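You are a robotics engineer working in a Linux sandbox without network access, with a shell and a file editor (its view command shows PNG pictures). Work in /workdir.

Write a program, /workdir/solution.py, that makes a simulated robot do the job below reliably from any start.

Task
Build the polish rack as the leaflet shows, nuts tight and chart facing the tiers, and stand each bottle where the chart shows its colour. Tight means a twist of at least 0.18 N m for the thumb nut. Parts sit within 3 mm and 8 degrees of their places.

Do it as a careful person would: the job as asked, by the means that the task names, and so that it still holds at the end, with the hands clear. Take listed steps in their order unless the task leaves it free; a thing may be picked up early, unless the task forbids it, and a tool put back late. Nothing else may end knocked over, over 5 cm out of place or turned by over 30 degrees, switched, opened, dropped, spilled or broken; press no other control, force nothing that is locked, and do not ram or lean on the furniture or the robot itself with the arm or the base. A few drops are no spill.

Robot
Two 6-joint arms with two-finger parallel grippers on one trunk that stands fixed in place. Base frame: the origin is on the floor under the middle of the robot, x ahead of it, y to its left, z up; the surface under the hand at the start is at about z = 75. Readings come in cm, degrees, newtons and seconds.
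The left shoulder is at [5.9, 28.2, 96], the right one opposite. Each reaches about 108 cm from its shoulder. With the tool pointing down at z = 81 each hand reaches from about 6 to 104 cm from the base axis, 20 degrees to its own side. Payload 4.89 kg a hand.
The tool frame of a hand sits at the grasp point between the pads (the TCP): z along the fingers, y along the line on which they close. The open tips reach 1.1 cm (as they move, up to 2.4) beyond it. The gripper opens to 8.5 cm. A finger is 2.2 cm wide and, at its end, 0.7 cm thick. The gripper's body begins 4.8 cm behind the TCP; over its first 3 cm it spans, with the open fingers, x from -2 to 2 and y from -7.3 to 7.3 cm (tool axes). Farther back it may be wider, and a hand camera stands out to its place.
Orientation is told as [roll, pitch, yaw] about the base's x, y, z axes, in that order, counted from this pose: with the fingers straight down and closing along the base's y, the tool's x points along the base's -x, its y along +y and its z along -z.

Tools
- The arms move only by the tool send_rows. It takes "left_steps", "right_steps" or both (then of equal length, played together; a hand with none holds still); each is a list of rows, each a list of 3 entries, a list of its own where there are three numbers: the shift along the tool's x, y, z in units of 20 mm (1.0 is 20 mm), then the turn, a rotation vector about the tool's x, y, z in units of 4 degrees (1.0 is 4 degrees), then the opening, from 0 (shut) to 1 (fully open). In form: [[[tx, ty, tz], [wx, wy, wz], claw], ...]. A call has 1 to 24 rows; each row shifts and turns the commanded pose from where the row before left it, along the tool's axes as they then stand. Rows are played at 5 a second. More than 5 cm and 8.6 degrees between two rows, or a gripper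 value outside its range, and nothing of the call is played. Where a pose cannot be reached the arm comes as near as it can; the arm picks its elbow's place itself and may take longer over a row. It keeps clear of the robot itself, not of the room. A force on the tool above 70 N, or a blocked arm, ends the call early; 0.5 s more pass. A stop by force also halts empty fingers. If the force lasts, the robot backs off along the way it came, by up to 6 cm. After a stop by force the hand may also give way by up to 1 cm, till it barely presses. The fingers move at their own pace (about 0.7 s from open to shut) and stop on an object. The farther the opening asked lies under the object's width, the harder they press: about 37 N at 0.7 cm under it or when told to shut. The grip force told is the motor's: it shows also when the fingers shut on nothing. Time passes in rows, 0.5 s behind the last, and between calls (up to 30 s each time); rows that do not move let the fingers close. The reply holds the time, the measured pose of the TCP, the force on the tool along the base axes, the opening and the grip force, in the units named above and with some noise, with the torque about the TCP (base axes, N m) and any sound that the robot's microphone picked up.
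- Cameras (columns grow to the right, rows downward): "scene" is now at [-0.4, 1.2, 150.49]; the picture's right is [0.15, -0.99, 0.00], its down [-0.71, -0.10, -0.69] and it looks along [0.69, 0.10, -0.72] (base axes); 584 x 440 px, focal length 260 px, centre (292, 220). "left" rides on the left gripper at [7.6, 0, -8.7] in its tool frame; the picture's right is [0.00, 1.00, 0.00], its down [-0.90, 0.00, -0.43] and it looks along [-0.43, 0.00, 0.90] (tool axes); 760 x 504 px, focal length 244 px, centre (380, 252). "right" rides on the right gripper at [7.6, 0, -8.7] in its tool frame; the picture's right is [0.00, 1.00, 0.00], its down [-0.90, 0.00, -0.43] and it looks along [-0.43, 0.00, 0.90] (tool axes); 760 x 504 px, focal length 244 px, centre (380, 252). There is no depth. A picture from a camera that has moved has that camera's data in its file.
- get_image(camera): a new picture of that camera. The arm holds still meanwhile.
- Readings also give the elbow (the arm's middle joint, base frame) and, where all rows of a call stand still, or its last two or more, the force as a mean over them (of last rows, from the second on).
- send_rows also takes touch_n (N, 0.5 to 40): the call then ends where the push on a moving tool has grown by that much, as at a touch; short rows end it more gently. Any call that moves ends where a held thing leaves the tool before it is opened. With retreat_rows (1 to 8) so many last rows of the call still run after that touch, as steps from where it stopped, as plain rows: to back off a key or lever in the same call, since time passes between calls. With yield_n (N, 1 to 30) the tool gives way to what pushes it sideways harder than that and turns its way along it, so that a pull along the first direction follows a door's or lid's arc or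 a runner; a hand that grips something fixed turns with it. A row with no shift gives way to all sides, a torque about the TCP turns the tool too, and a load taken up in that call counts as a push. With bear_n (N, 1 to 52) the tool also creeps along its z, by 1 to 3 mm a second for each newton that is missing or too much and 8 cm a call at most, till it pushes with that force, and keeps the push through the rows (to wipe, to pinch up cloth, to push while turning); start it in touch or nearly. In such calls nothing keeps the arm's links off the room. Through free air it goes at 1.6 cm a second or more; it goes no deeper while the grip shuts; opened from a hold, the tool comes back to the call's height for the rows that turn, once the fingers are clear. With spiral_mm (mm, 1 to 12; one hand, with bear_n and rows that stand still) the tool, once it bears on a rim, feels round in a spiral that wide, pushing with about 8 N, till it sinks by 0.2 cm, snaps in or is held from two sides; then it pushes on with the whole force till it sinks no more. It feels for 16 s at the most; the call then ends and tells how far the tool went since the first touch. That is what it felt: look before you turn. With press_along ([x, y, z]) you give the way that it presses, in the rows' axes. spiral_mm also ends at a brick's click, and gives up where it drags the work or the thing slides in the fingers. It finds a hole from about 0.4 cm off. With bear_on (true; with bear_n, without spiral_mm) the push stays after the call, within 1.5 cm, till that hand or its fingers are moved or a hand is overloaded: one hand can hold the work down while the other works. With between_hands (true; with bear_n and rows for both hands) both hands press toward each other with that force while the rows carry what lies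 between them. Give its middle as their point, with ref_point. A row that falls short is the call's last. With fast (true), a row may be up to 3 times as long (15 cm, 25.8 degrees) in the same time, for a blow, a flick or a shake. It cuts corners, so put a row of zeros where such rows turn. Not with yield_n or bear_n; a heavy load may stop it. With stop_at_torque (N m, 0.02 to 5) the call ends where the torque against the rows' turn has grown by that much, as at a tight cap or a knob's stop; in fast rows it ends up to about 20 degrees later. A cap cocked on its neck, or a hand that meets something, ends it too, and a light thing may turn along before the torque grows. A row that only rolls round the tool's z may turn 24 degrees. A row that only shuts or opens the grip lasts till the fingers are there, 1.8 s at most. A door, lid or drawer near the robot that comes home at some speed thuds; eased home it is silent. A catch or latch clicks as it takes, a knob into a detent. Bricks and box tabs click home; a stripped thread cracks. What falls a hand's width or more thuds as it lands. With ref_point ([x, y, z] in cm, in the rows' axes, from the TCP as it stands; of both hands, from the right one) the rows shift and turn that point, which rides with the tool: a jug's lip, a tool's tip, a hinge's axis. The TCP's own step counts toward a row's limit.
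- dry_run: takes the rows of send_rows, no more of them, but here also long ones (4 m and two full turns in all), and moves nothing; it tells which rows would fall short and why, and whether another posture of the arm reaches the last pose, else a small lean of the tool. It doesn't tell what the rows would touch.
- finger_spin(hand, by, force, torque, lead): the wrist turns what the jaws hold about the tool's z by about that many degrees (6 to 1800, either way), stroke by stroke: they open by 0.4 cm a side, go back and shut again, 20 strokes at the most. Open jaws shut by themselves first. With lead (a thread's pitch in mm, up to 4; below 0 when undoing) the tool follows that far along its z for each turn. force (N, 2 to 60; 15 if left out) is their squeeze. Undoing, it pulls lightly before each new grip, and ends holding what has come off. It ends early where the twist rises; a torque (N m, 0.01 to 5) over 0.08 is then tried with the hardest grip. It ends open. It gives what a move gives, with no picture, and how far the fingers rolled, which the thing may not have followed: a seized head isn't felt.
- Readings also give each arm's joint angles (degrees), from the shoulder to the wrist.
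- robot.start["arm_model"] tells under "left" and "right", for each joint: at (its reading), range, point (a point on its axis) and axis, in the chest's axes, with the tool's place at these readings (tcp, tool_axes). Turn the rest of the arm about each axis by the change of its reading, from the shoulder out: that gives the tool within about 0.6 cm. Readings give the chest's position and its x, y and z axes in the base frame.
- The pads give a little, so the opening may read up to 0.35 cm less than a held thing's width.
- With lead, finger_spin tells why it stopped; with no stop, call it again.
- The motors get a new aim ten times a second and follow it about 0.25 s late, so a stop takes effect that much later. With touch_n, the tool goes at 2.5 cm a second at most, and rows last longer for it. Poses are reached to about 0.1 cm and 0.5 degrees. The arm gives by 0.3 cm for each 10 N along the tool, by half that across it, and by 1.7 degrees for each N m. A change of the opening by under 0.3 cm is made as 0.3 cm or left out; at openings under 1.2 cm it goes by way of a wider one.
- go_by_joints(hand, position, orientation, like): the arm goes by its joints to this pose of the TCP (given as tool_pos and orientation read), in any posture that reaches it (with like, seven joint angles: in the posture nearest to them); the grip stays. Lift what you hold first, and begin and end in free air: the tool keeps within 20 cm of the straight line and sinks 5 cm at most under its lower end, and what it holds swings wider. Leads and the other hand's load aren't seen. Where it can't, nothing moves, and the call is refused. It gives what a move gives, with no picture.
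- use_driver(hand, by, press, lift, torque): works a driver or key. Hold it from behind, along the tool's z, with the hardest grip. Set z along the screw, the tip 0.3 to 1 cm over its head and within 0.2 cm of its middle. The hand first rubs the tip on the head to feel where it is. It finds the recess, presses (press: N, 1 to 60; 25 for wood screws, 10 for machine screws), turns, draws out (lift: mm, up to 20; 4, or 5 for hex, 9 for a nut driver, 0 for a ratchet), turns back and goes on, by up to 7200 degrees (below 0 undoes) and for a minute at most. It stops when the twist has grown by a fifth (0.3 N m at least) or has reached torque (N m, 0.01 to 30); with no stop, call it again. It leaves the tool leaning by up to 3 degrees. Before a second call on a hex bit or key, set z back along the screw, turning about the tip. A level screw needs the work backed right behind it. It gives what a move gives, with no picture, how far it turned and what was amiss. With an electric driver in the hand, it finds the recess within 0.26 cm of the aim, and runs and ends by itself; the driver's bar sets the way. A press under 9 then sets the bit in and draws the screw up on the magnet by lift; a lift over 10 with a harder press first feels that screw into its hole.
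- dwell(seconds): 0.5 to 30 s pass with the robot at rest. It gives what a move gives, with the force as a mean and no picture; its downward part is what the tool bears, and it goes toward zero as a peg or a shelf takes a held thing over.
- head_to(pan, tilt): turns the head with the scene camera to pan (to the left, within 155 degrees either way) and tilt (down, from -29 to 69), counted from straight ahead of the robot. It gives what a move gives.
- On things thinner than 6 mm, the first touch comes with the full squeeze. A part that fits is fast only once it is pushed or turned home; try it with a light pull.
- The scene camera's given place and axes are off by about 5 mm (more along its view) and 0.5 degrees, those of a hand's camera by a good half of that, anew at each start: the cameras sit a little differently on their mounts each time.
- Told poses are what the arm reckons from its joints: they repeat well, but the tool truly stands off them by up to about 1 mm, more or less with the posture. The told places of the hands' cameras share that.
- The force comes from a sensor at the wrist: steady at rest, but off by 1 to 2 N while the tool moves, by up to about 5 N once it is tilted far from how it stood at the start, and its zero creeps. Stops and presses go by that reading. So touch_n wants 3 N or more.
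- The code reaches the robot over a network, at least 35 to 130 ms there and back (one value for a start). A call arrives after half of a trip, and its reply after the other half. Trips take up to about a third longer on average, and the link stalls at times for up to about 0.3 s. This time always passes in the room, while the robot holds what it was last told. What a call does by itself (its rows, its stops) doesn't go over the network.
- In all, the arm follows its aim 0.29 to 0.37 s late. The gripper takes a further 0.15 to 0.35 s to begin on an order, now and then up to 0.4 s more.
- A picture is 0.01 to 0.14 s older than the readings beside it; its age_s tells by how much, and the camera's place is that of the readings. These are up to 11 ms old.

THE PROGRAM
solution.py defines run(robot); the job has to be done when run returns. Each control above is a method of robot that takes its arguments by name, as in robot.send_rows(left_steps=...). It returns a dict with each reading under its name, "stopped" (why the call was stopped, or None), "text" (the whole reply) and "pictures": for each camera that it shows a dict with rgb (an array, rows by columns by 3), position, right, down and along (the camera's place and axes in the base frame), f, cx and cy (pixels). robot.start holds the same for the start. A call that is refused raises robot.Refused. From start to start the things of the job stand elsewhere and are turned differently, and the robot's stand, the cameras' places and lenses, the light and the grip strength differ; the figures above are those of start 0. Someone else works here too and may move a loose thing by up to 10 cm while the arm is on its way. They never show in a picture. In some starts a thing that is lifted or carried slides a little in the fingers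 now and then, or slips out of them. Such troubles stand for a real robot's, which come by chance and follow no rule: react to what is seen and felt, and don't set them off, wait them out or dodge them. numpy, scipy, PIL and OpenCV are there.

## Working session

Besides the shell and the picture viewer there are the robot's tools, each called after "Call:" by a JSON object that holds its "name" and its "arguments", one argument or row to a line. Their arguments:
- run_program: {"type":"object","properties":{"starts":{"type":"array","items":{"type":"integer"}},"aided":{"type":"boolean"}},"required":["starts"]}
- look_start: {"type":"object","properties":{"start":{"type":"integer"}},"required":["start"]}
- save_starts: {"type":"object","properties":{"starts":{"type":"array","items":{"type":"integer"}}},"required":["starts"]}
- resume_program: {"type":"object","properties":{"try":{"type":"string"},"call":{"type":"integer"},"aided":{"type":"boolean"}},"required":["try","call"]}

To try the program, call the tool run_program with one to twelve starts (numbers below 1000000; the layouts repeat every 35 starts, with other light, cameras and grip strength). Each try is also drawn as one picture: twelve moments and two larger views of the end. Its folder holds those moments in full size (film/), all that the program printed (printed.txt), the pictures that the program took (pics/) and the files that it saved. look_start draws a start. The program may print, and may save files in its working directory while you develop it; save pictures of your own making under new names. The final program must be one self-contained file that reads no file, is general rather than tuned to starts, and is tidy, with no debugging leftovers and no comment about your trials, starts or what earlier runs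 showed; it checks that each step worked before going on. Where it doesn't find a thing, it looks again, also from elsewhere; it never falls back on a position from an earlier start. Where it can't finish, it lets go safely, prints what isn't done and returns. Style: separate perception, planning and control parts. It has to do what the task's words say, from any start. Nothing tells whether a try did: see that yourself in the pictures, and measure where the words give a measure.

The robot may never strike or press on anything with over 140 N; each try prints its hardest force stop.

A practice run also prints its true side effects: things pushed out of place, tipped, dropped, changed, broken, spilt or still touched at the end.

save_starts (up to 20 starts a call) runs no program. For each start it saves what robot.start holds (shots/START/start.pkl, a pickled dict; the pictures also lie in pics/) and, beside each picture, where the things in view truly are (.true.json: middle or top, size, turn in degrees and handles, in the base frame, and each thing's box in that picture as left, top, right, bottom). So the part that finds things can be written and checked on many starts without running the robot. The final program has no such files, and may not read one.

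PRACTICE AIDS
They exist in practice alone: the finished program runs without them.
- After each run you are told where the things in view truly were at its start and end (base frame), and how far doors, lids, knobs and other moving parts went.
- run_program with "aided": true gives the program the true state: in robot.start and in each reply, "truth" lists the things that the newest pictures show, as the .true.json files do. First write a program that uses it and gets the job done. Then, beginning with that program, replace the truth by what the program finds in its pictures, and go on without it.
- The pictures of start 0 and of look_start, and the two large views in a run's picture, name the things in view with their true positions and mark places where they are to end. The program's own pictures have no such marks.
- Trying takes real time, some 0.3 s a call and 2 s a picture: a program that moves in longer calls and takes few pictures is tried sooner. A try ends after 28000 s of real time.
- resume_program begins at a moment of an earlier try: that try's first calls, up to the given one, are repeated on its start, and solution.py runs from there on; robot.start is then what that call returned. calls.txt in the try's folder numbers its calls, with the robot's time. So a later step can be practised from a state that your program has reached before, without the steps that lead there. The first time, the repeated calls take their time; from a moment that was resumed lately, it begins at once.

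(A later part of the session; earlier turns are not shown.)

```bash
cd /workdir && cat dev/p6_control.py
```

```text
# =============================================================================
# Control
# =============================================================================

class Setback(Exception):
    """A step did not come out as meant; it may be tried again."""


class Unfinished(Exception):
    """The job cannot go on."""


# Twists in N m. A weak grip slips on the nut before the wanted twist; then the least one has to be felt.
WANTED_TWIST, LEAST_TWIST = 0.27, 0.215


class Link:
    """The robot with its newest readings."""

    def __init__(self, robot):
        self.robot = robot
        self.readings = dict(robot.start)

    def call(self, name, **arguments):
        try:
            reply = getattr(self.robot, name)(**arguments)
        except self.robot.Refused as refusal:
            raise Setback(f"the robot refused {name}: {refusal}") from refusal
        self.readings.update(reply)
        return reply


@dataclass(frozen=True)
class Joint:
    """How a part goes into its seat.

    These are the heights over the seat at which it meets its partner and at which it has surely entered, the push (N)
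    that it needs, and the widths (mm) of the spirals in which it may be felt round on one grip.
    """
    entry: float
    entered: float
    push: float = 0.0
    spirals: tuple = (3, 5, 7)


JOINTS = {SIDE: Joint(TONGUE_DEPTH, 0.7, 20), TIER: Joint(PEG_HEIGHT, 0.9, 20), CHART: Joint(2.1, 1.6, 15),
          NUT: Joint(NUT_ON_STUD, 1.08), BOTTLE: Joint(SOCKET_DEPTH, 0.4, spirals=(3,))}


@dataclass
class Load:
    """A held part: the pose from which it was taken, and its pose in the tool's axes, then and now."""
    item: Item
    grasp: Grasp
    origin: np.ndarray
    first_hold: np.ndarray
    hold: np.ndarray


class Arm:
    """One arm with its gripper and camera."""

    MOST_ROWS = 24
    MOST_STROKES = 40
    SQUEEZE = 1.5

    def __init__(self, link, side):
        self.link, self.side = link, side
        chest = pose_from_axes(link.readings["chest position"], *link.readings["chest axes"])
        self.kinematics = Kinematics(link.readings["arm_model"][side], chest)
        self.mount = Mount()
        self.aim = self.pose
        self.asked_opening = min(self.opening, FULL_OPENING)
        self.load = None

    def reading(self, name):
        return np.array(self.link.readings[f"{self.side}_{name}"], float)

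    @property
    def pose(self):
        pose = shift(*self.reading("tool_pos"))
        pose[:3, :3] = Rotation.from_euler("xyz", self.reading("orientation"), degrees=True).as_matrix()
        return pose @ POINTING_DOWN

    @property
    def joints(self):
        return self.reading("joint angles")[self.kinematics.moving]

    @property
    def opening(self):
        return float(self.reading("gripper_width"))

    @property
    def twist(self):
        return float(self.reading("ft_torque")[2])

    @property
    def holds(self):
        return self.load is not None and -0.42 < self.opening - self.load.grasp.width < 1.5

    @property
    def load_points(self):
        return self.load and transform(self.load.hold, surface_points(self.load.item.shape))

    def look(self):
        return self.view_of(self.link.call("get_image", camera=self.side)["pictures"][self.side])

    def view_of(self, picture):
        return View(picture, self.mount, self.pose, self.opening)

    def follow(self, path, openings=None, **options):
        """Plays the path, with one opening or one for each pose; returns why it was stopped, or None."""
        openings = np.broadcast_to(self.asked_opening if openings is None else openings, len(path))
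        for first in range(0, len(path), self.MOST_ROWS):
            part, asked = path[first:first + self.MOST_ROWS], openings[first:first + self.MOST_ROWS].clip(0, FULL_OPENING)
            steps = [step_between(before, after) for before, after in zip([self.aim, *part], part)]
            rows = [[(step[:3] / 2).round(6).tolist(), (np.degrees(step[3:]) / 4).round(6).tolist(), float(share)]
                    for step, share in zip(steps, asked / FULL_OPENING)]
            stopped = self.link.call("send_rows", **{f"{self.side}_steps": rows}, **options)["stopped"]
            self.asked_opening = float(asked[-1])
            if not stopped and not options and (distance(self.pose, part[-1]) > 0.8 or turn_between(self.pose, part[-1]) > 4):
                stopped = "it fell short"
            self.track_aim(part[-1], trusted=not stopped and "bear_n" not in options)
            if self.load:
                self.load.item.pose = self.pose @ self.load.hold
                if not self.holds:
                    raise Setback(f"the {self.load.item} has slipped out of the fingers")
            if stopped:
                return stopped
        return None

    def track_aim(self, expected, trusted):
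        """Keeps track of the commanded pose, about which the measured one scatters."""
        near = distance(expected, self.pose) < 0.25 and turn_between(expected, self.pose) < 1.0
        share = 0.2 if trusted and near else 1.0
        self.aim = expected @ pose_from_step(share * step_between(expected, self.pose))

    def move(self, goal, spacing=4.0, **options):
        return self.follow(line_between(self.aim, goal, spacing=spacing), **options)

    def rise(self, height, spacing=2.0):
        return self.move(raised(self.aim, height), spacing)

    def route_to(self, goal, obstacles, opening=None):
        obstacles = [item for item in obstacles if not self.load or item is not self.load.item]
        widest = min(max(self.opening, opening or 0), FULL_OPENING)
        if joints_at(self.kinematics, self.joints, self.aim, goal, obstacles) is None:
            return None
        return plan_route(self.kinematics, self.joints, self.aim, goal, widest, obstacles, self.load_points)

    def travel(self, goal, obstacles, opening=None):
        """Goes to the goal on a route that keeps clear of the obstacles."""
        route = self.route_to(goal, obstacles, opening)
        if route is None:
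            raise Setback(f"the {self.side} hand has no clear way")
        openings = [self.asked_opening] * len(route.up) + [opening or self.asked_opening] * len(route.onward)
        stopped = self.follow(route.up + route.onward, openings)
        if stopped:
            raise Setback(f"the {self.side} hand did not arrive: {stopped}")
        if opening and abs(self.opening - opening) > 0.3:
            self.set_opening(opening)

    def set_opening(self, opening):
        self.follow([self.aim], opening)

    def press_down(self, force, rows, **options):
        self.follow([self.aim] * rows, bear_n=force, press_along=(-Z @ self.aim[:3, :3]).tolist(), **options)

    def take(self, item, grasp):
        """Goes straight down to the item, grips it and lifts it a little."""
        tool, above = item.pose @ grasp.tool, self.aim
        self.move(tool, spacing=1.0, touch_n=5)
        x, _, z, _, pitch, _ = step_between(tool, self.pose)
        if np.hypot(x, z) > 0.6:
            self.move(above, spacing=2.0)
            raise Setback(f"the fingers met something on their way to the {item}")
        self.set_opening(grasp.width - self.SQUEEZE)
        if not -0.42 < self.opening - grasp.width < 0.3:
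            self.set_opening(grasp.opening)
            self.move(above, spacing=2.0)
            raise Setback(f"the fingers did not shut on the {item}")
        hold = inverse(grasp.tool @ pose_from_step([x, 0, z, 0, pitch, 0]))
        self.load = Load(item, grasp, item.pose, hold, hold)
        self.rise(LIFT, spacing=0.7)

    def height_over(self, pose):
        """How far the held part is above a pose."""
        return float(self.load.item.place[2] - pose[2, 3])

    def lower_to(self, pose, entry, beyond=0.15, touch=4):
        """Brings the held part over the pose, above its entry, and lowers it; returns whether it has touched."""
        tool = pose @ inverse(self.load.hold)
        above, near = raised(tool, entry + 2.0), raised(tool, entry + 0.4)
        self.move(above, spacing=1.0)
        path = line_between(self.aim, near, spacing=0.5) + line_between(near, raised(tool, -beyond), spacing=0.25)
        return bool(self.follow(path, touch_n=touch))

    def insert(self, seat, joint, spiral):
        """Lowers the held part into its seat and pushes it home; returns whether it has entered."""
        self.lower_to(seat, joint.entry)
        if self.height_over(seat) > joint.entered:
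            self.press_down(max(joint.push, 8), 3, spiral_mm=spiral)
        for force in (joint.push, 1.5 * joint.push) if joint.push else ():
            self.press_down(force, 6)
            if not 0.25 < self.height_over(seat) < joint.entered:
                break
        return self.height_over(seat) < joint.entered

    def let_go(self, rise=STANDOFF):
        opening = max(self.load.grasp.opening, self.opening + 0.8)
        self.load = None
        self.set_opening(opening)
        self.rise(rise)

    def sink(self, depth):
        """Goes down till the hand or its load rests on something, by so much at the most."""
        self.move(raised(self.aim, -depth), spacing=0.3, touch_n=4)

    def weigh(self):
        """The downward force on the tool at rest."""
        self.follow([self.aim] * 4)
        return -float(self.reading("ft_force")[2])

    def start_nut(self, seat):
        """Sets the held nut on its stud and turns it to and fro till it drops on; returns whether it did."""
        free_weight = self.weigh()
        self.lower_to(seat @ turn(Z, NUT_SWING), NUT_ON_STUD, beyond=-0.3)
        for direction in (-1, 1, -1):
            nut = self.aim @ self.load.hold
            self.follow([nut @ turn(Z, direction * angle) @ inverse(self.load.hold)
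                         for angle in np.linspace(0, 2 * NUT_SWING, 13)[1:]], bear_n=4)
            if self.height_over(seat) < JOINTS[NUT].entered:
                return True
        return self.is_caught(free_weight)

    def is_caught(self, free_weight):
        """Pulls lightly at the load; if that takes more than its weight, it is let down again."""
        before = self.aim
        self.rise(0.6, spacing=0.2)
        if self.weigh() < free_weight + 1.8:
            return False
        self.move(before, spacing=0.2)
        return True

    def regrip(self, pose, width, squeeze):
        """Opens the fingers, rolls to the pose and shuts them again."""
        swing = step_between(self.aim, pose)[5]
        count = int(abs(np.degrees(swing)) // 23) + 1
        path = [self.aim @ pose_from_step([0, 0, 0, 0, 0, swing * share]) for share in np.arange(count + 1) / count]
        self.follow([*path, *line_between(path[-1], pose), pose], [width + 0.8] * (len(path) + 1) + [width - squeeze])

    def screw_down(self, nut, grasp):
        """Turns the nut that is at this pose down and tight, and comes away from it."""
        try:
            self.turn_strokes(nut @ grasp.tool, grasp.width)
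        finally:
            self.set_opening(grasp.opening)
            self.rise(HOVER + 1.0)

    def turn_strokes(self, middle, width):
        """Turns a nut stroke by stroke, swinging about the middle pose, till it is tight."""
        idle_twists, twists = [], []
        for _ in range(self.MOST_STROKES):
            start = middle @ turn(Z, -NUT_SWING)
            self.regrip(start, width, 0.4)
            if abs(self.opening - width) > 0.35:
                raise Setback("the nut is not between the fingers")
            idle_twists.append(self.twist)
            stroke = [self.aim @ turn(Z, angle) @ shift(z=THREAD_PITCH * angle / 360)
                      for angle in np.linspace(0, 2 * NUT_SWING, 10)[1:]]
            if not self.follow(stroke, stop_at_torque=0.1):
                middle = middle @ shift(z=THREAD_PITCH * 2 * NUT_SWING / 360)
                continue
            self.regrip(start, width, width)
            twists.append(self.tighten(float(np.median(idle_twists))))
            if max(twists) >= WANTED_TWIST or max(twists) >= LEAST_TWIST and len(twists) > 1:
                return
        raise Setback("the nut does not come tight")

    def tighten(self, idle_twist):
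        """Turns the gripped nut on in small steps till it is tight or the swing is used up; returns the most twist felt."""
        twists, turned = [0.0], 0.0
        while max(twists) < WANTED_TWIST and turned < 2 * NUT_SWING - 6:
            step = 3.0 if twists[-1] > 0.08 else 5.0
            turned += step
            self.follow([self.aim @ turn(Z, step)] * 2)
            twists.append(self.twist - idle_twist)
        return max(twists)
```

```bash
cd /workdir && sed -n 1,260p dev/p7_job.py
```

```text
# =============================================================================
# The job
# =============================================================================

@dataclass(eq=False)
class Step:
    """A part to be built in, with its seat in the base's axes."""
    name: str
    shape: Shape
    seat: np.ndarray
    colour: str = ""


def is_seated(item, seat):
    turned = angle_between(item.pose[:3, 2], seat[:3, 2])
    if item.shape not in (NUT, BOTTLE):
        turned = min(turn_between(item.pose, pose) for pose in like_poses(item.shape, seat))
    return distance(item.pose, seat) < 0.3 and turned < 6


def leaflet_steps(colours):
    """The leaflet's steps in their order; the colours are the chart's, in rows from the bottom."""
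    tier_places = [np.array([x, 0, z + 0.1]) for x, z in zip(PEG_XS, STEP_HEIGHTS)]
    chart_place = np.array([STUD_X, 0, STEP_HEIGHTS[-1] + 0.1])
    ends = {"right": -HALF_SPAN, "left": HALF_SPAN}
    steps = [Step(f"{end} side", SIDE, shift(0, y, 0.05)) for end, y in ends.items()]
    steps += [Step(f"{row} tier", TIER, shift(*place)) for row, place in zip(("bottom", "middle", "top"), tier_places)]
    steps += [Step("chart", CHART, shift(*chart_place))]
    steps += [Step(f"{end} nut", NUT, shift(*chart_place + (0, y, BAR_HEIGHT))) for end, y in reversed(ends.items())]
    steps += [Step(f"{colour} bottle", BOTTLE, shift(*place + (0, y, TIER_HEIGHT - SOCKET_DEPTH)), colour)
              for place, row in zip(tier_places[::-1], colours[::-1]) for y, colour in zip(SOCKET_YS[::-1], row[::-1])]
    return steps


class Job:
    """Surveys the table, works through the leaflet and checks the result."""

    ATTEMPTS = 8
    GAPS = (0.2, -0.3)
    WORK_CENTRE = (62.0, 4.0)
    TABLE_TOP = Area((72, 4), 24, 62)
    # Lookouts are (x, y, height, yaw) about a centre, for the left arm; the right arm's are their mirror images.
    FIRST_LOOKOUTS = [[(2, 24, 33, 0)], [(14, 22, 34, 0), (-6, 30, 33, -60)], [(4, 46, 36, 0), (-10, 22, 36, 0)]]
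    SURVEY_LOOKOUTS = [(0, 8, 27, 90), (0, 4, 27, -90), (0, 22, 27, -90), (0, 40, 29, -90), (2, 36, 29, 0), (-4, 20, 27, 0)]
    NEAR_LOOKOUTS = [[(0, -9, 25, 0), (0, 9, 25, 0), (11, 0, 25, 0)],
                     [(-8, 0, 27, -80), (6, -8, 24, 70), (-8, 12, 27, 0)]]
    PARKING = (-16, 56, 38, 0)
    WIDE_LOOKOUTS = [(-8, 12, 34, 0), (-8, 34, 34, 0), (-8, 56, 34, 0), (14, 56, 34, 0), (14, 34, 34, 0), (14, 10, 36, 0)]

    def __init__(self, robot):
        self.link = Link(robot)
        self.left, self.right = self.arms = Arm(self.link, "left"), Arm(self.link, "right")
        self.scene = Scene()
        self.steps = []
        self.tried = []
        self.last_loss = np.array(self.WORK_CENTRE)

    # ---- looking

    def look_from(self, arm, poses, opening=None):
        """The views from those of the poses that the arm can get to."""
        obstacles, views = self.scene.without(arm.load and arm.load.item), []
        for pose in poses:
            pose = lifted_clear(pose, arm.opening, obstacles, arm.load_points, gap=3.0)
            if arm.route_to(pose, obstacles, opening):
                arm.travel(pose, obstacles, opening)
                views.append(arm.look())
                if arm.load:
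                    views[-1].hide(arm.load.item.points)
        return views

    def look_around(self, arm, centre, places):
        return self.look_from(arm, lookouts(centre, places, arm.side))

    def survey(self):
        """Finds the base, tunes the cameras on it, finds all other things and reads the chart."""
        scene = self.scene
        views = [arm.view_of(self.link.readings["pictures"][arm.side]) for arm in self.arms]
        for places in self.FIRST_LOOKOUTS:
            views += [view for arm in self.arms for view in self.look_around(arm, self.WORK_CENTRE, places)]
            balance_colours(views, self.TABLE_TOP.samples(TABLE_Z))
            scene.items = find_parts(BASE, RESTS[BASE], 1, views, Area(self.WORK_CENTRE, 26, 34), [])
            if scene.items:
                break
        else:
            raise Setback("the base is not to be found")
        for arm in self.arms:
            self.clear_for(arm)
            views += self.look_around(arm, scene.base.place, self.SURVEY_LOOKOUTS)
        area = Area(scene.base.place, 26, 54)
        balance_colours(views, Area(scene.base.place, 6, 6, step=0.1).samples(scene.base.place[2]), BASE_TONE)
        for shapes in ((TIER, CHART), (TIER, CHART, SIDE, BOTTLE, NUT)):
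            for arm in self.arms:
                calibrate(arm.mount, views, scene.base, scene.without(scene.base))
            for item in scene.items:
                refine(item, views, scene.items)
            scene.find_lacking(views, area, shapes)
        scene.items += filter(None, [find_tray(scene.of_shape(shape), views) for shape in (TIER, BOTTLE)])
        scene.items += holders_of(scene.of_shape(SIDE))
        scene.items += find_leaflet([view for view in views if view.mount is self.right.mount])
        self.face_rack()
        self.steps = leaflet_steps(self.chart_colours(views))

    def face_rack(self):
        """The base fits either way round; the tiers are to face the robot, or else the bottles."""
        base = self.scene.base
        if base.pose[:3, 0] @ heading(45) < 0:
            base.pose = base.pose @ turn(Z, 180)
        base.seat = np.eye(4)

    def chart_colours(self, views):
        for reach in (7, 12, 4):
            chart = self.locate(CHART)
            colours = read_chart(chart, views, self.scene.items)
            if colours:
                return colours
            yaws = yaw_of(chart.pose) + np.array([0, 180])
            views = self.look_from(self.arm_near(chart.place), [tool_pose(chart.place + 20 * Z - reach * heading(yaw), yaw) for yaw in yaws])
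            refine(chart, views, self.scene.items)
            face_print(chart, views, self.scene.items)
        raise Setback("the chart cannot be read")

    def search(self, centre, is_found, arm=None):
        """Looks around the centre and then over the whole table, till the views show what is sought."""
        arm, views = arm or self.arm_near(centre), []
        for places, reach in zip(self.NEAR_LOOKOUTS, (18, 28)):
            views += self.look_around(arm, centre, places)
            if views and is_found(views, Area(centre, reach, reach)):
                return True
        centre = self.scene.base.place
        for arm in [arm] if arm.load else self.arms:
            self.clear_for(arm)
            views += self.look_around(arm, centre, self.WIDE_LOOKOUTS)
        return is_found(views, Area(centre, 34, 70))

    def locate(self, shape, colour=""):
        """The loose part of this kind that is nearest to the rack; it is searched for where none is known."""
        def is_found(views, area):
            self.scene.forget_unseen(views)
            self.scene.find_lacking(views, area)
            return bool(self.scene.loose(shape, colour))

        if not self.scene.loose(shape, colour) and not self.search(self.last_loss, is_found):
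            raise Unfinished(f"the {Item(shape, np.eye(4), colour)} is not to be found")
        return min(self.scene.loose(shape, colour), key=lambda item: distance(item.pose, self.scene.base.pose))

    def find_rack(self, arm):
        if not self.search(self.scene.base.place, self.scene.find_rack, arm):
            raise Unfinished("the rack is not to be found")

    def lose(self, item):
        self.scene.items.remove(item)
        self.last_loss = item.middle

    # ---- sharing the room between the arms

    def park(self, arm):
        rest, = lookouts(self.WORK_CENTRE, [self.PARKING], arm.side)
        if distance(arm.aim, rest) > 2:
            arm.travel(rest, self.scene.items)

    def clear_for(self, arm):
        self.park(self.right if arm is self.left else self.left)

    def arms_by_nearness(self, place):
        return self.arms if place[1] > self.scene.base.place[1] else self.arms[::-1]

    def arm_near(self, place):
        arm = self.arms_by_nearness(place)[0]
        self.clear_for(arm)
        return arm

    # ---- moving one part

    def plan(self, item, goals, limits):
        """An arm and a transfer that bring the item to one of the goals; None if there is none."""
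        for arm in self.arms_by_nearness(item.middle):
            transfer = plan_transfer(arm, item, goals, self.scene.without(item), limits, self.tried)
            if transfer:
                return arm, transfer
        return None

    def pick(self, arm, item, transfer):
        """Looks at the item from close by and takes it; at the first tries, with all the checks."""
        scene, grasp, wary = self.scene, transfer.grasp, len(self.tried) < 2
        item.pose = transfer.start
        self.tried.append(grasp)
        self.clear_for(arm)
        views = self.look_from(arm, [item.pose @ grasp.tool @ shift(-2, 4, -12)], grasp.opening)
        near = lifted_clear(item.pose @ grasp.tool @ shift(z=-STANDOFF), grasp.opening, scene.items)
        arm.travel(near, scene.items, grasp.opening)
        views.append(arm.look())
        if not scene.confirm(item, views):
            self.lose(item)
            raise Setback(f"the {item} is not where it was")
        if wary:
            self.check_neighbours(arm, item, views)
        tool = item.pose @ grasp.tool
        arm.travel(raised(tool, arm.aim[2, 3] - tool[2, 3]), scene.items)
        arm.take(item, grasp)
        if wary:
            self.check_lift(arm)

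    def check_neighbours(self, arm, item, views):
        """Finds the things near the item again if they are not in their places."""
        moved = [other for other in self.scene.unseen(views) if distance(other.pose, item.pose) < 20]
        for other in moved:
            self.lose(other)
        if moved:
            self.search(self.last_loss, self.scene.find_lacking, arm)
            raise Setback(f"the {moved[0]} is not where it was")

    def check_lift(self, arm):
        """Looks whether the load has come up with the hand; if it has stayed behind, it is put back."""
        item, origin = arm.load.item, arm.load.origin
        seen = Item(item.shape, item.pose)
        fit_held(seen, arm.look(), self.scene.without(item))
        if item.middle[2] - seen.middle[2] > 0.9:
            arm.sink(LIFT + 0.2)
            arm.let_go()
            item.pose = origin
            raise Setback(f"the {item} has slid in the fingers")

    def measure_load(self, arm, view):
        """Finds how the load sits in the fingers; returns whether the view shows that."""
        load = arm.load
        load.item.pose = view.tool @ load.first_hold
        fit_held(load.item, view, self.scene.items)
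        is_seen = load.item.support >= 0.25
        if is_seen:
            load.hold = inverse(view.tool) @ load.item.pose
        load.item.pose = view.tool @ load.hold
        return is_seen

    def hover(self, arm, pose, entry):
        """Holds the load over a pose and returns the view from there."""
        obstacles = self.scene.without(arm.load.item)
        tool = raised(pose, max(HOVER, entry + 2.3)) @ inverse(arm.load.hold)
        arm.travel(lifted_clear(tool, arm.opening, obstacles, arm.load_points, gap=0.2), obstacles)
        return arm.look()

    def line_up(self, arm, seat):
        """Measures the load and the rack from just over the seat; returns where the seat then is."""
        scene, item = self.scene, arm.load.item
        for _ in range(3):
            before = scene.base.pose @ seat
            view = self.hover(arm, before, JOINTS[item.shape].entry)
            if not self.measure_load(arm, view):
                raise Setback(f"the {item} does not sit in the fingers as it should")
            if not scene.track_rack([view]):
                self.find_rack(arm)
            elif distance(before, scene.base.pose @ seat) < 0.8:
                goal = scene.base.pose @ seat
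                if stance_gap([goal @ inverse(arm.load.hold)], arm.opening, scene.without(item)) < -0.2:
                    raise Setback(f"the {item} has slid too far in the fingers")
                return goal
        raise Setback("the rack is not where it was")

    def fit_in(self, arm, seat):
        """Puts the held part into its seat and lets go."""
```

```bash
cd /workdir && sed -n 260,500p dev/p7_job.py; cat dev/elog.py dev/tape.py build.sh
```

```text
        """Puts the held part into its seat and lets go."""
        item = arm.load.item
        joint = JOINTS[item.shape]
        for spiral in joint.spirals:
            goal = self.line_up(arm, seat)
            if not arm.insert(goal, joint, spiral):
                view = arm.look()
                is_seen = self.measure_load(arm, view) and self.scene.track_rack([view])
                if not is_seen or not is_seated(item, self.scene.base.pose @ seat):
                    arm.rise(joint.entry + 1.5, spacing=0.7)
                    continue
            arm.let_go()
            return
        raise Setback(f"the {item} does not go into its place")

    def screw_on(self, arm, seat):
        """Starts the held nut on its stud, turns it down and tightens it."""
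        nut, grasp = arm.load.item, arm.load.grasp
        for _ in range(3):
            goal = self.line_up(arm, seat @ turn(Z, NUT_SWING)) @ turn(Z, -NUT_SWING)
            if arm.start_nut(goal):
                arm.load = None
                arm.screw_down(level_pose(nut.place, yaw_of(goal)), grasp)
                return
            arm.rise(2, spacing=0.7)
        raise Setback("the nut does not go on its stud")

    def screw_further(self, nut, seat):
        """Goes on with a nut that is on its stud already; returns the arm that did it."""
        scene, grasp = self.scene, GRASPS[NUT][0]
        for arm in self.arms_by_nearness(nut.place):
            stance = best_stance(arm, NUT, like_poses(NUT, nut.pose), grasp, scene.without(nut), Limits(swing=NUT_SWING))
            if stance:
                self.clear_for(arm)
                arm.travel(raised(stance.pose @ grasp.tool, STANDOFF), scene.items, grasp.opening)
                if not scene.track_rack([arm.look()]):
                    self.find_rack(arm)
                    raise Setback("the rack is not where it was")
                middle = level_pose((*(scene.base.pose @ seat)[:2, 3], nut.place[2]), yaw_of(stance.pose))
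                arm.move(middle @ grasp.tool, spacing=1.0, touch_n=5)
                arm.screw_down(middle, grasp)
                return arm
        raise Unfinished("the nut is out of reach")

    def put_down(self, arm, pose):
        """Stands the held part on a tray or the table, or a side in its holder, and lets go."""
        item = arm.load.item
        self.measure_load(arm, self.hover(arm, pose, 0.0))
        if item.shape is SIDE:
            rests = arm.insert(pose, JOINTS[SIDE], spiral=5)
        else:
            rests = any(arm.lower_to(pose, 0.4, beyond=1.4, touch=touch) and arm.height_over(pose) < 0.7 for touch in (4, 7))
        if not rests:
            arm.rise(3)
            raise Setback(f"the {item} does not come to rest where it should")
        arm.let_go()
        item.pose = pose

    def spare_places(self, item, rest=UPRIGHT):
        """Free places on the trays, the nearest tray first."""
        trays = sorted(self.scene.of_shape(TRAY), key=lambda tray: distance(tray.pose, item.pose))
        others = self.scene.without(item)
        return [spot for tray in trays if item.shape is not SIDE for spot in free_spots(item.shape, rest, tray, others)]

    def set_aside(self, item, spots, gap):
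        """Puts the item on one of the spots; returns whether there is a way to do so."""
        planned = self.plan(item, spots, Limits(gap))
        if planned:
            arm, transfer = planned
            self.pick(arm, item, transfer)
            self.put_down(arm, transfer.goal)
            self.tried.clear()
        return bool(planned)

    def hand_on(self, item, spots, goals, limits):
        """Puts the item on a spot from which it can be brought to one of the goals; returns whether there is a way."""
        obstacles, onward = self.scene.without(item), replace(limits, gap=0.4)
        if not self.plan(item, spots, Limits(limits.gap)):
            return False
        return any(self.set_aside(item, [spot], limits.gap) for spot in spots
                   if any(plan_transfer(arm, Item(item.shape, spot), goals, obstacles, onward) for arm in self.arms))

    def move_away(self, bottle, gap):
        """Stands a bottle on a free spot, or at least lays it there; returns whether there is a way to do so."""
        spots = self.spare_places(bottle)
        return (self.set_aside(bottle, [spot for spot in spots if distance(spot, bottle.pose) > 4], gap)
                or tilt_of(bottle.pose) > 30 and self.hand_on(bottle, self.spare_places(bottle, LYING), spots, Limits(gap)))

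    def make_room(self, item, gap):
        """Moves a bottle that crowds the item; returns whether there is one that can be moved."""
        gaps = {other: gap_to(other, item.points) for other in self.scene.without(item)
                if other.shape is BOTTLE and other.seat is None}
        return any(self.move_away(bottle, gap) for bottle in sorted(gaps, key=gaps.get) if gaps[bottle] < 5)

    def prepare(self, item, goal, limits):
        """Does something toward an item that cannot be brought to its goal as it lies; returns whether there is a way."""
        spots = self.spare_places(item)
        if self.hand_on(item, spots, [goal], limits):
            return True
        if item.shape is BOTTLE and tilt_of(item.pose) > 30:
            if self.hand_on(item, self.spare_places(item, LYING), spots, Limits(limits.gap)):
                return True
        return self.make_room(item, limits.gap)

    def attempt(self, step):
        """One go at a step; it may end with no more than having made room."""
        scene = self.scene
        for nut in scene.loose(NUT) if step.shape is NUT else ():
            if distance(nut.pose, scene.base.pose @ step.seat) < NUT_ON_STUD - 0.3:
                self.check_built(self.screw_further(nut, step.seat), nut, step)
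                return
        item = self.locate(step.shape, step.colour)
        for bottle in scene.on_base():
            if any(self.move_away(bottle, gap) for gap in self.GAPS):
                return
        goal = scene.base.pose @ step.seat
        if is_seated(item, goal):
            scene.build_in(item, step.seat)
            return
        for gap in self.GAPS:
            limits = Limits(gap, lean=40 if step.shape is CHART else 30, swing=NUT_SWING * (step.shape is NUT))
            planned = not is_fallen(item) and self.plan(item, [goal], limits)
            if planned:
                break
            if self.prepare(item, goal, limits):
                return
        else:
            self.lose(item)
            raise Setback(f"there is no way to take the {item}")
        arm, transfer = planned
        seat = inverse(scene.base.pose) @ transfer.goal
        self.pick(arm, item, transfer)
        if step.shape is NUT:
            self.screw_on(arm, seat)
        else:
            self.fit_in(arm, seat)
        self.check_built(arm, item, step)

    def check_built(self, arm, item, step):
        """Looks whether the item that the arm has let go of sits in its seat."""
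        scene = self.scene
        item.pose = scene.base.pose @ step.seat
        views = [arm.look()]
        scene.track_rack(views)
        item.pose = scene.base.pose @ step.seat
        if (sighting(item, views[0], scene.items, leeway=0.27) or 0) < 0.45:
            views += self.look_around(arm, item.place, self.NEAR_LOOKOUTS[0])
            scene.track_rack(views)
            if not scene.confirm(item, views):
                self.lose(item)
                raise Setback(f"the {item} has not stayed in its place")
            if not is_seated(item, scene.base.pose @ step.seat):
                raise Setback(f"the {item} does not sit in its place")
        scene.build_in(item, step.seat)

    def put_back(self, arm):
        """Puts the load down where it came from or on a free spot; failing that, it is lowered till it rests."""
        item, origin, obstacles = arm.load.item, arm.load.origin, self.scene.without(arm.load.item)
        stances = (best_stance(arm, item.shape, like_poses(item.shape, spot), arm.load.grasp, obstacles, Limits())
                   for spot in self.spare_places(item))
        spots = [stance.pose for stance in itertools.islice(filter(None, stances), 2)]
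        for spot in spots + [origin] if is_fallen(Item(item.shape, origin)) else [origin] + spots:
            with contextlib.suppress(Setback):
                if arm.holds:
                    self.put_down(arm, spot)
        with contextlib.suppress(Setback):
            if arm.holds:
                arm.sink(lowest_z(item) - TABLE_Z)

    def recover(self):
        """Leaves the hands empty after a setback."""
        for arm in self.arms:
            if arm.holds:
                self.put_back(arm)
            if arm.load:
                self.lose(arm.load.item)
                arm.let_go(rise=3)

    # ---- the whole

    def open_steps(self):
        return [step for step in self.steps if not any(item.seat is step.seat for item in self.scene.items)]

    def carry_out(self, step):
        self.tried.clear()
        for _ in range(self.ATTEMPTS):
            try:
                self.attempt(step)
            except Setback as setback:
                print(f"{step.name}: {setback}")
                self.recover()
            if step not in self.open_steps():
                return
        if step.shape is not BOTTLE:
            raise Unfinished(f"the {step.name} could not be put in its place")

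    def inspect(self):
        """Looks at the finished rack from its front; what does not show in its seat counts as not built in."""
        scene = self.scene
        base, arm = scene.base, self.arm_near(scene.base.place)
        views = self.look_from(arm, [base.pose @ shift(-3, y, 28) @ POINTING_DOWN for y in (-7, 7)])
        if not scene.track_rack(views):
            self.find_rack(arm)
        for item in scene.unseen(views, built=True):
            self.lose(item)

    def work(self):
        self.survey()
        for _ in range(3):
            for step in self.open_steps():
                self.carry_out(step)
            self.inspect()
            if not self.open_steps():
                return

    def withdraw(self):
        self.recover()
        for arm in self.arms:
            self.park(arm)


def run(robot):
    job = Job(robot)
    for stage in (job.work, job.withdraw):
        try:
            stage()
        except (Setback, Unfinished) as reason:
            print(f"Stopped: {reason}.")
    left_open = [step.name for step in job.open_steps()] if job.steps else ["the whole job"]
    print("Not done: " + ", ".join(left_open) if left_open else "The rack is built and all bottles stand in their places.")


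# ---- development only: logging
def _wrap(cls, name, before=None, after=None):
    import time as _t
    holder = globals() if cls is None else None
    f = holder[name] if cls is None else getattr(cls, name)
    def g(*a, **k):
        if before:
            try: m = before(*a, **k); m and note(f'>{name}', m)
            except Exception as e: note('logerr', name, repr(e))
        t0 = _t.process_time()
        try: r = f(*a, **k)
        except (Setback, Unfinished) as e:
            if not getattr(e, 'logged', 0): note(f'!!{name}', e); e.logged = 1
            raise
        if after:
            try: m = after(r, *a, **k); dt = _t.process_time() - t0; m and note(f' {name}', m, f'cpu{dt:.0f}' if dt > 2 else '')
            except Exception as e: note('logerr', name, repr(e))
        return r
    if cls is None: holder[name] = g
    else: setattr(cls, name, g)
def _F(a): return f"F{a.reading('ft_force').round(1).tolist()} M{a.reading('ft_torque').round(2).tolist()} o{a.opening:.2f}"
def _plan(r, job, item, goals, gap):
    if not r: return f'{item} NO PLAN gap {gap} goals {len(goals)}'
    a, T = r; o = []
    for p in (T.start, T.goal):
        tool = p @ T.grasp.tool; y, l = yaw_and_lean(tool)
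        o.append(f'yaw {y:.0f} lean {np.degrees(np.linalg.norm(l)):.0f} gap {stance_gap([tool], T.grasp.opening, job.scene.without(item)):.1f}')
    return f'{show(item)} {"ASIDE " if len(goals) > 1 else ""}{a.side} c={T.grasp.cost:.1f} w={T.grasp.width:.1f} {o}'
def _dump(job):
    import pickle
    _dump.n = getattr(_dump, 'n', [])
    _dump.n.append(dict(call=note.count(), items=[(i.shape.name, i.pose, i.colour, i.seat) for i in job.scene.items],
                        mounts=[(a.mount.error, a.mount.table_tone) for a in job.arms], steps=[(s.name, s.shape.name, s.seat, s.colour) for s in job.steps]))
    pickle.dump(_dump.n, open('states.pkl', 'wb'))
_wrap(Job, 'survey', after=lambda r, j: '\n    '.join([str([sp(a.mount.error) for a in j.arms]), *map(show, j.scene.items)]))
_wrap(Job, 'attempt', before=lambda j, s, *a, **k: (_dump(j), f'===== {s.name}')[1])
_wrap(Job, 'plan', after=_plan)
_wrap(Job, 'search', before=lambda j, c, *a, **k: str(np.round(c, 1)), after=lambda r, *a, **k: str(r))
_wrap(Job, 'lose', before=lambda j, i: show(i))
_wrap(Job, 'recover', before=lambda j: '.')
_wrap(Job, 'inspect', before=lambda j: (_dump(j), '.')[1], after=lambda r, j: str([s.name for s in j.open_steps()]))
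_wrap(Job, 'measure_load', after=lambda r, j, a, v: f'slip {sp(a.load.grasp.tool @ a.load.hold)} s={a.load.item.support:.2f} {_F(a)}')
_wrap(Arm, 'take', after=lambda r, a, i, g: _F(a))
_wrap(Job, 'check_lift')
_wrap(Job, 'check_neighbours')
_wrap(Job, 'pick')
_wrap(Job, 'put_down', before=lambda j, a, p: str(p[:3, 3].round(1)))
_wrap(None, 'fit_held', before=lambda i, v, k: (setattr(i, 'was', i.pose), None)[1], after=lambda r, i, v, k: sys._getframe(2).f_code.co_name == 'check_lift' and f'{sp(inverse(i.was) @ i.pose)} s={i.support:.2f}')
_wrap(Arm, 'lower_to', after=lambda r, a, p, *x, **k: f'{r} h={a.height_over(p):.2f} {_F(a)}')
_wrap(Arm, 'press_down', after=lambda r, a, *x, **k: f'{x} {k} z={a.load.item.place[2]:.2f} {_F(a)}')
_wrap(Arm, 'insert', after=lambda r, a, s, *x: f'{r} off {sp(inverse(s) @ a.load.item.pose)}')
_wrap(Arm, 'start_nut', after=lambda r, a, s: f'{r} off {sp(inverse(s) @ a.load.item.pose)}')
_wrap(Arm, 'tighten', after=lambda r, a, *x: f'{r:.3f} z={a.pose[2, 3]:.2f} {_F(a)}')
_wrap(Arm, 'follow', after=lambda r, a, *x, **k: r and f'STOP {r[:70]} {_F(a)}')
_wrap(Scene, 'confirm', before=lambda s, i, v: (setattr(i, 'was', i.pose), None)[1], after=lambda r, s, i, v: f'{r} {show(i)} moved {sp(inverse(i.was) @ i.pose)}')
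_wrap(Scene, 'track_rack', before=lambda s, v: (setattr(s, 'was', s.base.pose), None)[1], after=lambda r, s, v: f'{r} {sp(inverse(s.was) @ s.base.pose)}')
_wrap(Scene, 'find_lacking', after=lambda r, s, *a, **k: f'{r} lacking {[(h.name, s.lacking(h)) for h in (TIER, CHART, SIDE, BOTTLE, NUT) if s.lacking(h)]}')
_wrap(None, 'sighting', after=lambda r, i, *a, **k: r is not None and (r < 0.45 or sys._getframe(2).f_code.co_name == 'check_built') and f'{i} {r:.2f}')
import sys

import warnings; warnings.filterwarnings('ignore', 'Gimbal')


# ---- development only: record replies for offline replay
_run = run
def run(robot):
    import pickle, traceback
    tape = []
    def strip(reply):
        r = dict(reply)
        r['pictures'] = {c: {k: (v if k != 'rgb' else int(np.asarray(v, np.int64).sum())) for k, v in p.items()} for c, p in reply.get('pictures', {}).items()}
        return r
    class Rec:
        start = robot.start
        Refused = robot.Refused
        def __getattr__(self, name):
            def f(**kw):
                try: r = getattr(robot, name)(**kw)
                except robot.Refused as e:
                    tape.append((name, kw, str(e))); raise
                tape.append((name, kw, strip(r))); return r
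            return f
    tape.append(('start', {}, strip(robot.start)))
    log = open('log.txt', 'w')
    import builtins
    def note(*a):
        t = next((r['time'] for _, _, r in tape[::-1] if isinstance(r, dict) and 'time' in r), 0)
        builtins.print(f'[{len(tape)-1} {t:.0f}s]', *a, file=log, flush=True)
    note.count = lambda: len(tape) - 1
    globals()['note'] = note
    try: _run(Rec())
    except Exception: note(traceback.format_exc()); print(traceback.format_exc()[-600:])
    finally: pickle.dump(tape, open('tape.pkl', 'wb'))
def show(it):
    e=Rotation.from_matrix(it.pose[:3,:3]).as_euler('xyz',degrees=True)
    return f"{it.shape.name}{' '+it.colour if it.colour else ''} {it.place.round(2).tolist()} {e.round(2).tolist()} s={it.support:.2f}"
def sp(T): return (step_between(np.eye(4),T)*[1,1,1,57.3,57.3,57.3]).round(2).tolist()
#!/bin/bash
# usage: build.sh [extra dev files...]   (none: the final program)
cd /workdir
if [ $# -eq 0 ]; then cat dev/p[0-9]*.py > solution.py; else cat dev/p[0-9]*.py "$@" dev/tape.py > solution.py; fi
python3 -m py_compile solution.py && wc -l solution.py
```

```bash
cd /workdir && cat tools_run.py; cat tmp/x1.py; echo ----; cat tmp/y4.py; echo ---; cat tmp/fake.py; cat tmp/fk.sh; ls runs/021_start151 runs/021_start151/film | head -40
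```

```text
# offline access to a dev run: R=Run('013_start5'); R.view(call), R.scene(call), R.job(call)
exec(open('/workdir/devlib.py').read())
SH={s.name:s for s in (BASE,SIDE,TIER,CHART,NUT,BOTTLE,*FIXTURES)}
class Run:
    def __init__(s,name):
        s.dir=f'/workdir/runs/{name}'; s.tape=pickle.load(open(s.dir+'/tape.pkl','rb'))
        try: s.states=pickle.load(open(s.dir+'/states.pkl','rb'))
        except FileNotFoundError: s.states=[]
    def state(s,call): return ([x for x in s.states if x['call']<=call] or s.states[:1])[-1]
    def readings(s,call):
        r={}
        for _,_,x in s.tape[:call+1]:
            if isinstance(x,dict): r.update(x)
        return r
    def job(s,call):
        import types
        j=Job(types.SimpleNamespace(start=s.readings(call),Refused=Exception)); st=s.state(call)
        j.scene.items=[Item(SH[a],p.copy(),c,seat=se) for a,p,c,se in st['items']]
        for a,(e,t) in zip(j.arms,st['mounts']): a.mount.error=e; a.mount.table_tone=t
        return j
    def pics(s): return [i for i,(n,k,r) in enumerate(s.tape) if n=='get_image']
    def view(s,call,job=None):
        from PIL import Image
        job=job or s.job(call); side=s.tape[call][1]['camera']; j=s.job(call); arm=getattr(j,side)
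        f=sorted(glob.glob(f'{s.dir}/pics/*.png'),key=lambda f:int(os.path.basename(f).split('_')[0]))[3+s.pics().index(call)]; d=dict(s.tape[call][2]['pictures'][side]); d['rgb']=np.array(Image.open(f).convert('RGB'))
        v=View(d,getattr(job,side).mount,arm.pose,arm.opening); v.side=side; v.call=call; return v
def crop(v,P,half=110,zoom=2):
    c=v.project(np.array([P]))[0][0].astype(int); im=np.clip(v.rgb[...,::-1],0,255).astype(np.uint8)
    im=cv2.copyMakeBorder(im,400,400,400,400,cv2.BORDER_CONSTANT); c=np.clip(c,-200,900)+400
    return cv2.resize(im[c[1]-half:c[1]+half,c[0]-half:c[0]+half],None,fx=zoom,fy=zoom,interpolation=cv2.INTER_CUBIC)
def sheet(ims,cols,name='/workdir/tmp/a.png'):
    h=max(i.shape[0] for i in ims); w=max(i.shape[1] for i in ims); rows=-(-len(ims)//cols); o=np.zeros((rows*h,cols*w,3),np.uint8)
    for k,i in enumerate(ims): o[k//cols*h:k//cols*h+i.shape[0],k%cols*w:k%cols*w+i.shape[1]]=i
    cv2.imwrite(name,o)
def sp(T): return (step_between(np.eye(4),T)*[1,1,1,57.3,57.3,57.3]).round(2).tolist()
def held_truth(R,c,word='polish'):
    r=R.tape[c][2]; side=R.tape[c][1]['camera']; j=R.job(c); a=getattr(j,side); T=a.pose
    ts=[t for t in r.get('truth',[]) if word in t['name']]
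    if not ts: return None
    t=min(ts,key=lambda t:np.linalg.norm(T[:3,3]-t['centre'])); return t,transform(inverse(T),np.array(t['centre'])),a
def replay_job(name):
    """A job whose look_around hands out the recorded views that were taken at the asked places."""
    import types
    from PIL import Image
    R=Run(name); fs=sorted(glob.glob(f'{R.dir}/pics/*.png'),key=lambda f:int(os.path.basename(f).split('_')[0]))
    start=dict(R.tape[0][2]); start['pictures']={c:dict(p,rgb=np.array(Image.open([f for f in fs[:3] if c in os.path.basename(f)][0]).convert('RGB'))) for c,p in start['pictures'].items()}
    j=Job(types.SimpleNamespace(start=start,Refused=Exception)); pool=[]; rd={}
    k=3
    for c,(n,kw,r) in enumerate(R.tape[:90]):
        if isinstance(r,dict): rd.update(r)
        if n=='get_image':
            side=kw['camera']; a=Arm(Link(types.SimpleNamespace(start=rd)),side); pool.append((side,a.pose,a.opening,dict(r['pictures'][side]),fs[k],c)); k+=1
    j.views=[]
    def look_from(arm,poses,opening=None):
        out=[]
        for p in poses:
            for e in pool:
                if e[0]==arm.side and np.linalg.norm((e[1]-p)[:2,3])<1.5 and turn_between(e[1],p)<5:
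                    v=View(dict(e[3],rgb=np.array(Image.open(e[4]).convert('RGB'))),arm.mount,e[1],e[2]); v.side=e[0]; v.call=e[5]; out.append(v); pool.remove(e) if False else None; break
        j.views+=out; return out
    j.look_from=look_from; j.park=lambda a:None; j.R=R
    return j
exec(open('/workdir/tools_run.py').read())
R=Run(sys.argv[1])
for c in map(int,sys.argv[2:]):
    n,k,r=R.tape[c]
    if isinstance(r,str): print(c,n,r); continue
    side='left' if 'left_steps' in k else 'right'
    print(c,n,{a:(len(b) if 'steps' in a else b) for a,b in k.items()},r.get('time'),r.get('stopped'),r.get(side+'_tool_pos'),r.get(side+'_orientation'),r.get(side+'_gripper_width'),r.get(side+'_grip_force'),[l for l in r.get('text','').split('\n') if 'heard' in l or 'sound' in l])
----
exec(open('/workdir/tools_run.py').read())
R=Run(sys.argv[1]); side=sys.argv[2]
for c in range(int(sys.argv[3]),int(sys.argv[4])):
    n,k,r=R.tape[c]
    if n=='get_image': print(c,'pic',[(t['name'][:14],t['centre'],t.get('tilt')) for t in r.get('truth',[]) if any(w in t['name'] for w in sys.argv[5:])]); continue
    print(c,{a:(len(b) if 'steps' in a else b) for a,b in k.items() if a!='press_along'},(r.get('stopped') or '')[:30],r[side+'_tool_pos'],r[side+'_orientation'],r[side+'_gripper_width'],r[side+'_ft_force'],r[side+'_ft_torque'])
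---
exec(open('/workdir/devlib.py').read())
import types
SH={s.name:s for s in (BASE,SIDE,TIER,CHART,NUT,BOTTLE,*FIXTURES)}
class Fake:
    class Refused(Exception): pass
    def __init__(s,n):
        s.start=pickle.load(open(f'/workdir/shots/{n}/start.pkl','rb')); s.t=0; s.calls=0; s.pics=0; s.width=None; s.strokes=0; s.tw=0
        s.arms={k:Arm(Link(s),k) for k in ('left','right')}; s.P={k:a.pose for k,a in s.arms.items()}; s.J={k:a.joints for k,a in s.arms.items()}; s.O={'left':8.5,'right':8.5}
    def get_image(s,camera): s.pics+=1; s.t+=0.1; return {'pictures':{camera:None}}
    def send_rows(s,**kw):
        k='left' if 'left_steps' in kw else 'right'; rows=kw[k+'_steps']; assert 1<=len(rows)<=24; s.calls+=1; stopped=None; s.t+=0.6
        for t,w,o in rows:
            t=np.array(t)*2; w=np.array(w)*4
            assert np.linalg.norm(t)<=5 and (np.linalg.norm(w)<=8.6 or (np.abs(w[:2]).max()<1e-3 and abs(w[2])<=24 and np.abs(t[:2]).max()<1e-3)),(t,w)
            assert 0<=o<=1
            s.P[k]=s.P[k]@pose_from_step(np.r_[t,np.radians(w)]); j=s.arms[k].kinematics.solve(s.P[k],s.J[k])
            if j is None: print('  IK FAIL',k,s.P[k][:3,3])
            else: s.J[k]=j
            s.t+=max(0.2,np.linalg.norm(t)/2.5*('touch_n' in kw))+0.6*(abs(o*8.5-s.O[k])>0.01 and not t.any() and np.abs(w).max()<1e-3); s.O[k]=o*8.5
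        if 'stop_at_torque' in kw:
            s.strokes+=1; s.tw=0
            if s.strokes%26==0: stopped='torque'; s.tw=1e-9
        elif s.tw and len(rows)==2: s.tw+=0.08
        R=(s.P[k]@POINTING_DOWN)[:3,:3]; ja=np.array(s.start[k+'_joint angles'],float); ja[s.arms[k].kinematics.moving]=s.J[k]
        return {'stopped':stopped,k+'_tool_pos':s.P[k][:3,3],k+'_orientation':Rotation.from_matrix(R).as_euler('xyz',degrees=True),k+'_joint angles':ja,k+'_gripper_width':max(s.O[k],s.width or 0),k+'_ft_torque':[0,0,s.tw]}
Arm.view_of=lambda self,p: types.SimpleNamespace(tool=self.pose,hide=lambda p:0)
Scene.confirm=lambda *a:True; Scene.unseen=lambda *a,**k:[]; Scene.track_rack=lambda *a:True
def fit_held(item,*a): item.support=1
sighting=lambda *a,**k:1
_lt=Arm.lower_to
def lower_to(self,pose,entry,beyond=0.15,touch=4): _lt(self,pose,entry,min(beyond,0)); return True
Arm.lower_to=lower_to
_pd=Job.put_down
def put_down(self,arm,pose):
    l=arm.load; print(f'  {arm.side[0]}:{l.item} {tilt_of(l.origin):.0f}>{tilt_of(pose):.0f}@{pose[0,3]:.0f},{pose[1,3]:.0f} l{tilt_of(pose@l.grasp.tool@POINTING_DOWN):.0f}'); _pd(self,arm,pose)
Job.put_down=put_down
_take=Arm.take
def take(self,item,grasp): self.link.robot.width=grasp.width; _take(self,item,grasp)
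Arm.take=take
_plan=Job.plan
def plan(self,item,goals,gap):
    t=time.time(); r=_plan(self,item,goals,gap); obs=self.scene.without(item)
    if r:
        a,T=r; o=[]
        for p in (T.start,T.goal):
            tool=p@T.grasp.tool; y,l=yaw_and_lean(tool); o.append(f'yaw {y:.0f} lean {np.degrees(np.linalg.norm(l)):.0f} gap {stance_gap([tool],T.grasp.opening,obs):.1f}')
        if VERB or gap.gap<0: print(f'  {item} tilt {tilt_of(item.pose):.0f} {"ASIDE " if len(goals)>1 else ""}{a.side} c={T.grasp.cost:.1f} w={T.grasp.width:.1f}',o,f'{time.time()-t:.1f}s')
    elif VERB: print(f'  {item} NO PLAN gap {gap} goals {len(goals)} {time.time()-t:.1f}s')
    return r
Job.plan=plan
VERB='-v' in sys.argv
_travel=Arm.travel
def travel(self,goal,obs,opening=None):
    try: _travel(self,goal,obs,opening)
    except Setback:
        f=lambda p:(p[:3,3].round(1).tolist(),round(yaw_and_lean(p)[0]),np.degrees(yaw_and_lean(p)[1]).round().tolist())
        obs=[i for i in obs if not self.load or i is not self.load.item]
        print('  TRAVEL',sys._getframe(1).f_code.co_name,f(self.aim),f(goal),self.joints.round().tolist(),joints_at(self.kinematics,self.joints,self.aim,goal,obs)); raise Unfinished('x')
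Arm.travel=travel
for n in [int(a) for a in sys.argv[1:] if a!='-v'] or SURV:
    def survey(self):
        self.scene.items=[Item(SH[a],p,c) for a,p,c in pickle.load(open(f'/workdir/tmp/scene{n}.pkl','rb'))]; self.scene.items+=holders_of(self.scene.of_shape(SIDE))+[Item(LAMP,level_pose(l.place,yaw_of(l.pose))) for l in self.scene.of_shape(LEAFLET) if not self.scene.of_shape(LAMP)]
        for arm in self.arms:
            self.clear_for(arm); assert len(self.look_around(arm,self.scene.base.place,self.SURVEY_LOOKOUTS))==6
        self.face_rack(); self.steps=leaflet_steps([CN[:3],CN[3:6],CN[6:]])
    Job.survey=survey
    print('layout',n); t0=time.time(); f=Fake(n); run(f); print(f'  robot {f.t:.0f}s calls {f.calls} pics {f.pics} cpu {time.time()-t0:.0f}s',flush=True)
#!/bin/bash
cd /workdir; A=(); B=(); i=0; for n in "$@"; do if (( i++ % 2 )); then B+=($n); else A+=($n); fi; done
timeout 560 python3 tmp/fake.py ${A[@]} > tmp/a.txt 2>&1 & 
: > tmp/b.txt; [ ${#B[@]} -gt 0 ] && timeout 560 python3 tmp/fake.py ${B[@]} > tmp/b.txt 2>&1; wait
cat tmp/a.txt tmp/b.txt | grep -v '^Not done' | sed 's/The rack is built and all bottles stand in their places./OK/; s/lean /l/g; s/yaw /y/g; s/gap /g/g; s/ bottle//; s/calls.*cpu//; s/robot//; s/layout /L/' | tr -d "'" | cut -c1-200 | awk '{printf "%s%s", (/^L[0-9]/ ? "\n" : " |"), $0}' | sed 's/  */ /g'
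runs/021_start151:
calls.txt
film
film.png
log.txt
pics
printed.txt
solution.py
states.pkl
tape.pkl

runs/021_start151/film:
00_0s.png
01_34s.png
02_88s.png
03_104s.png
04_136s.png
05_171s.png
06_215s.png
07_274s.png
08_343s.png
09_408s.png
10_506s.png
11_605s.png
```

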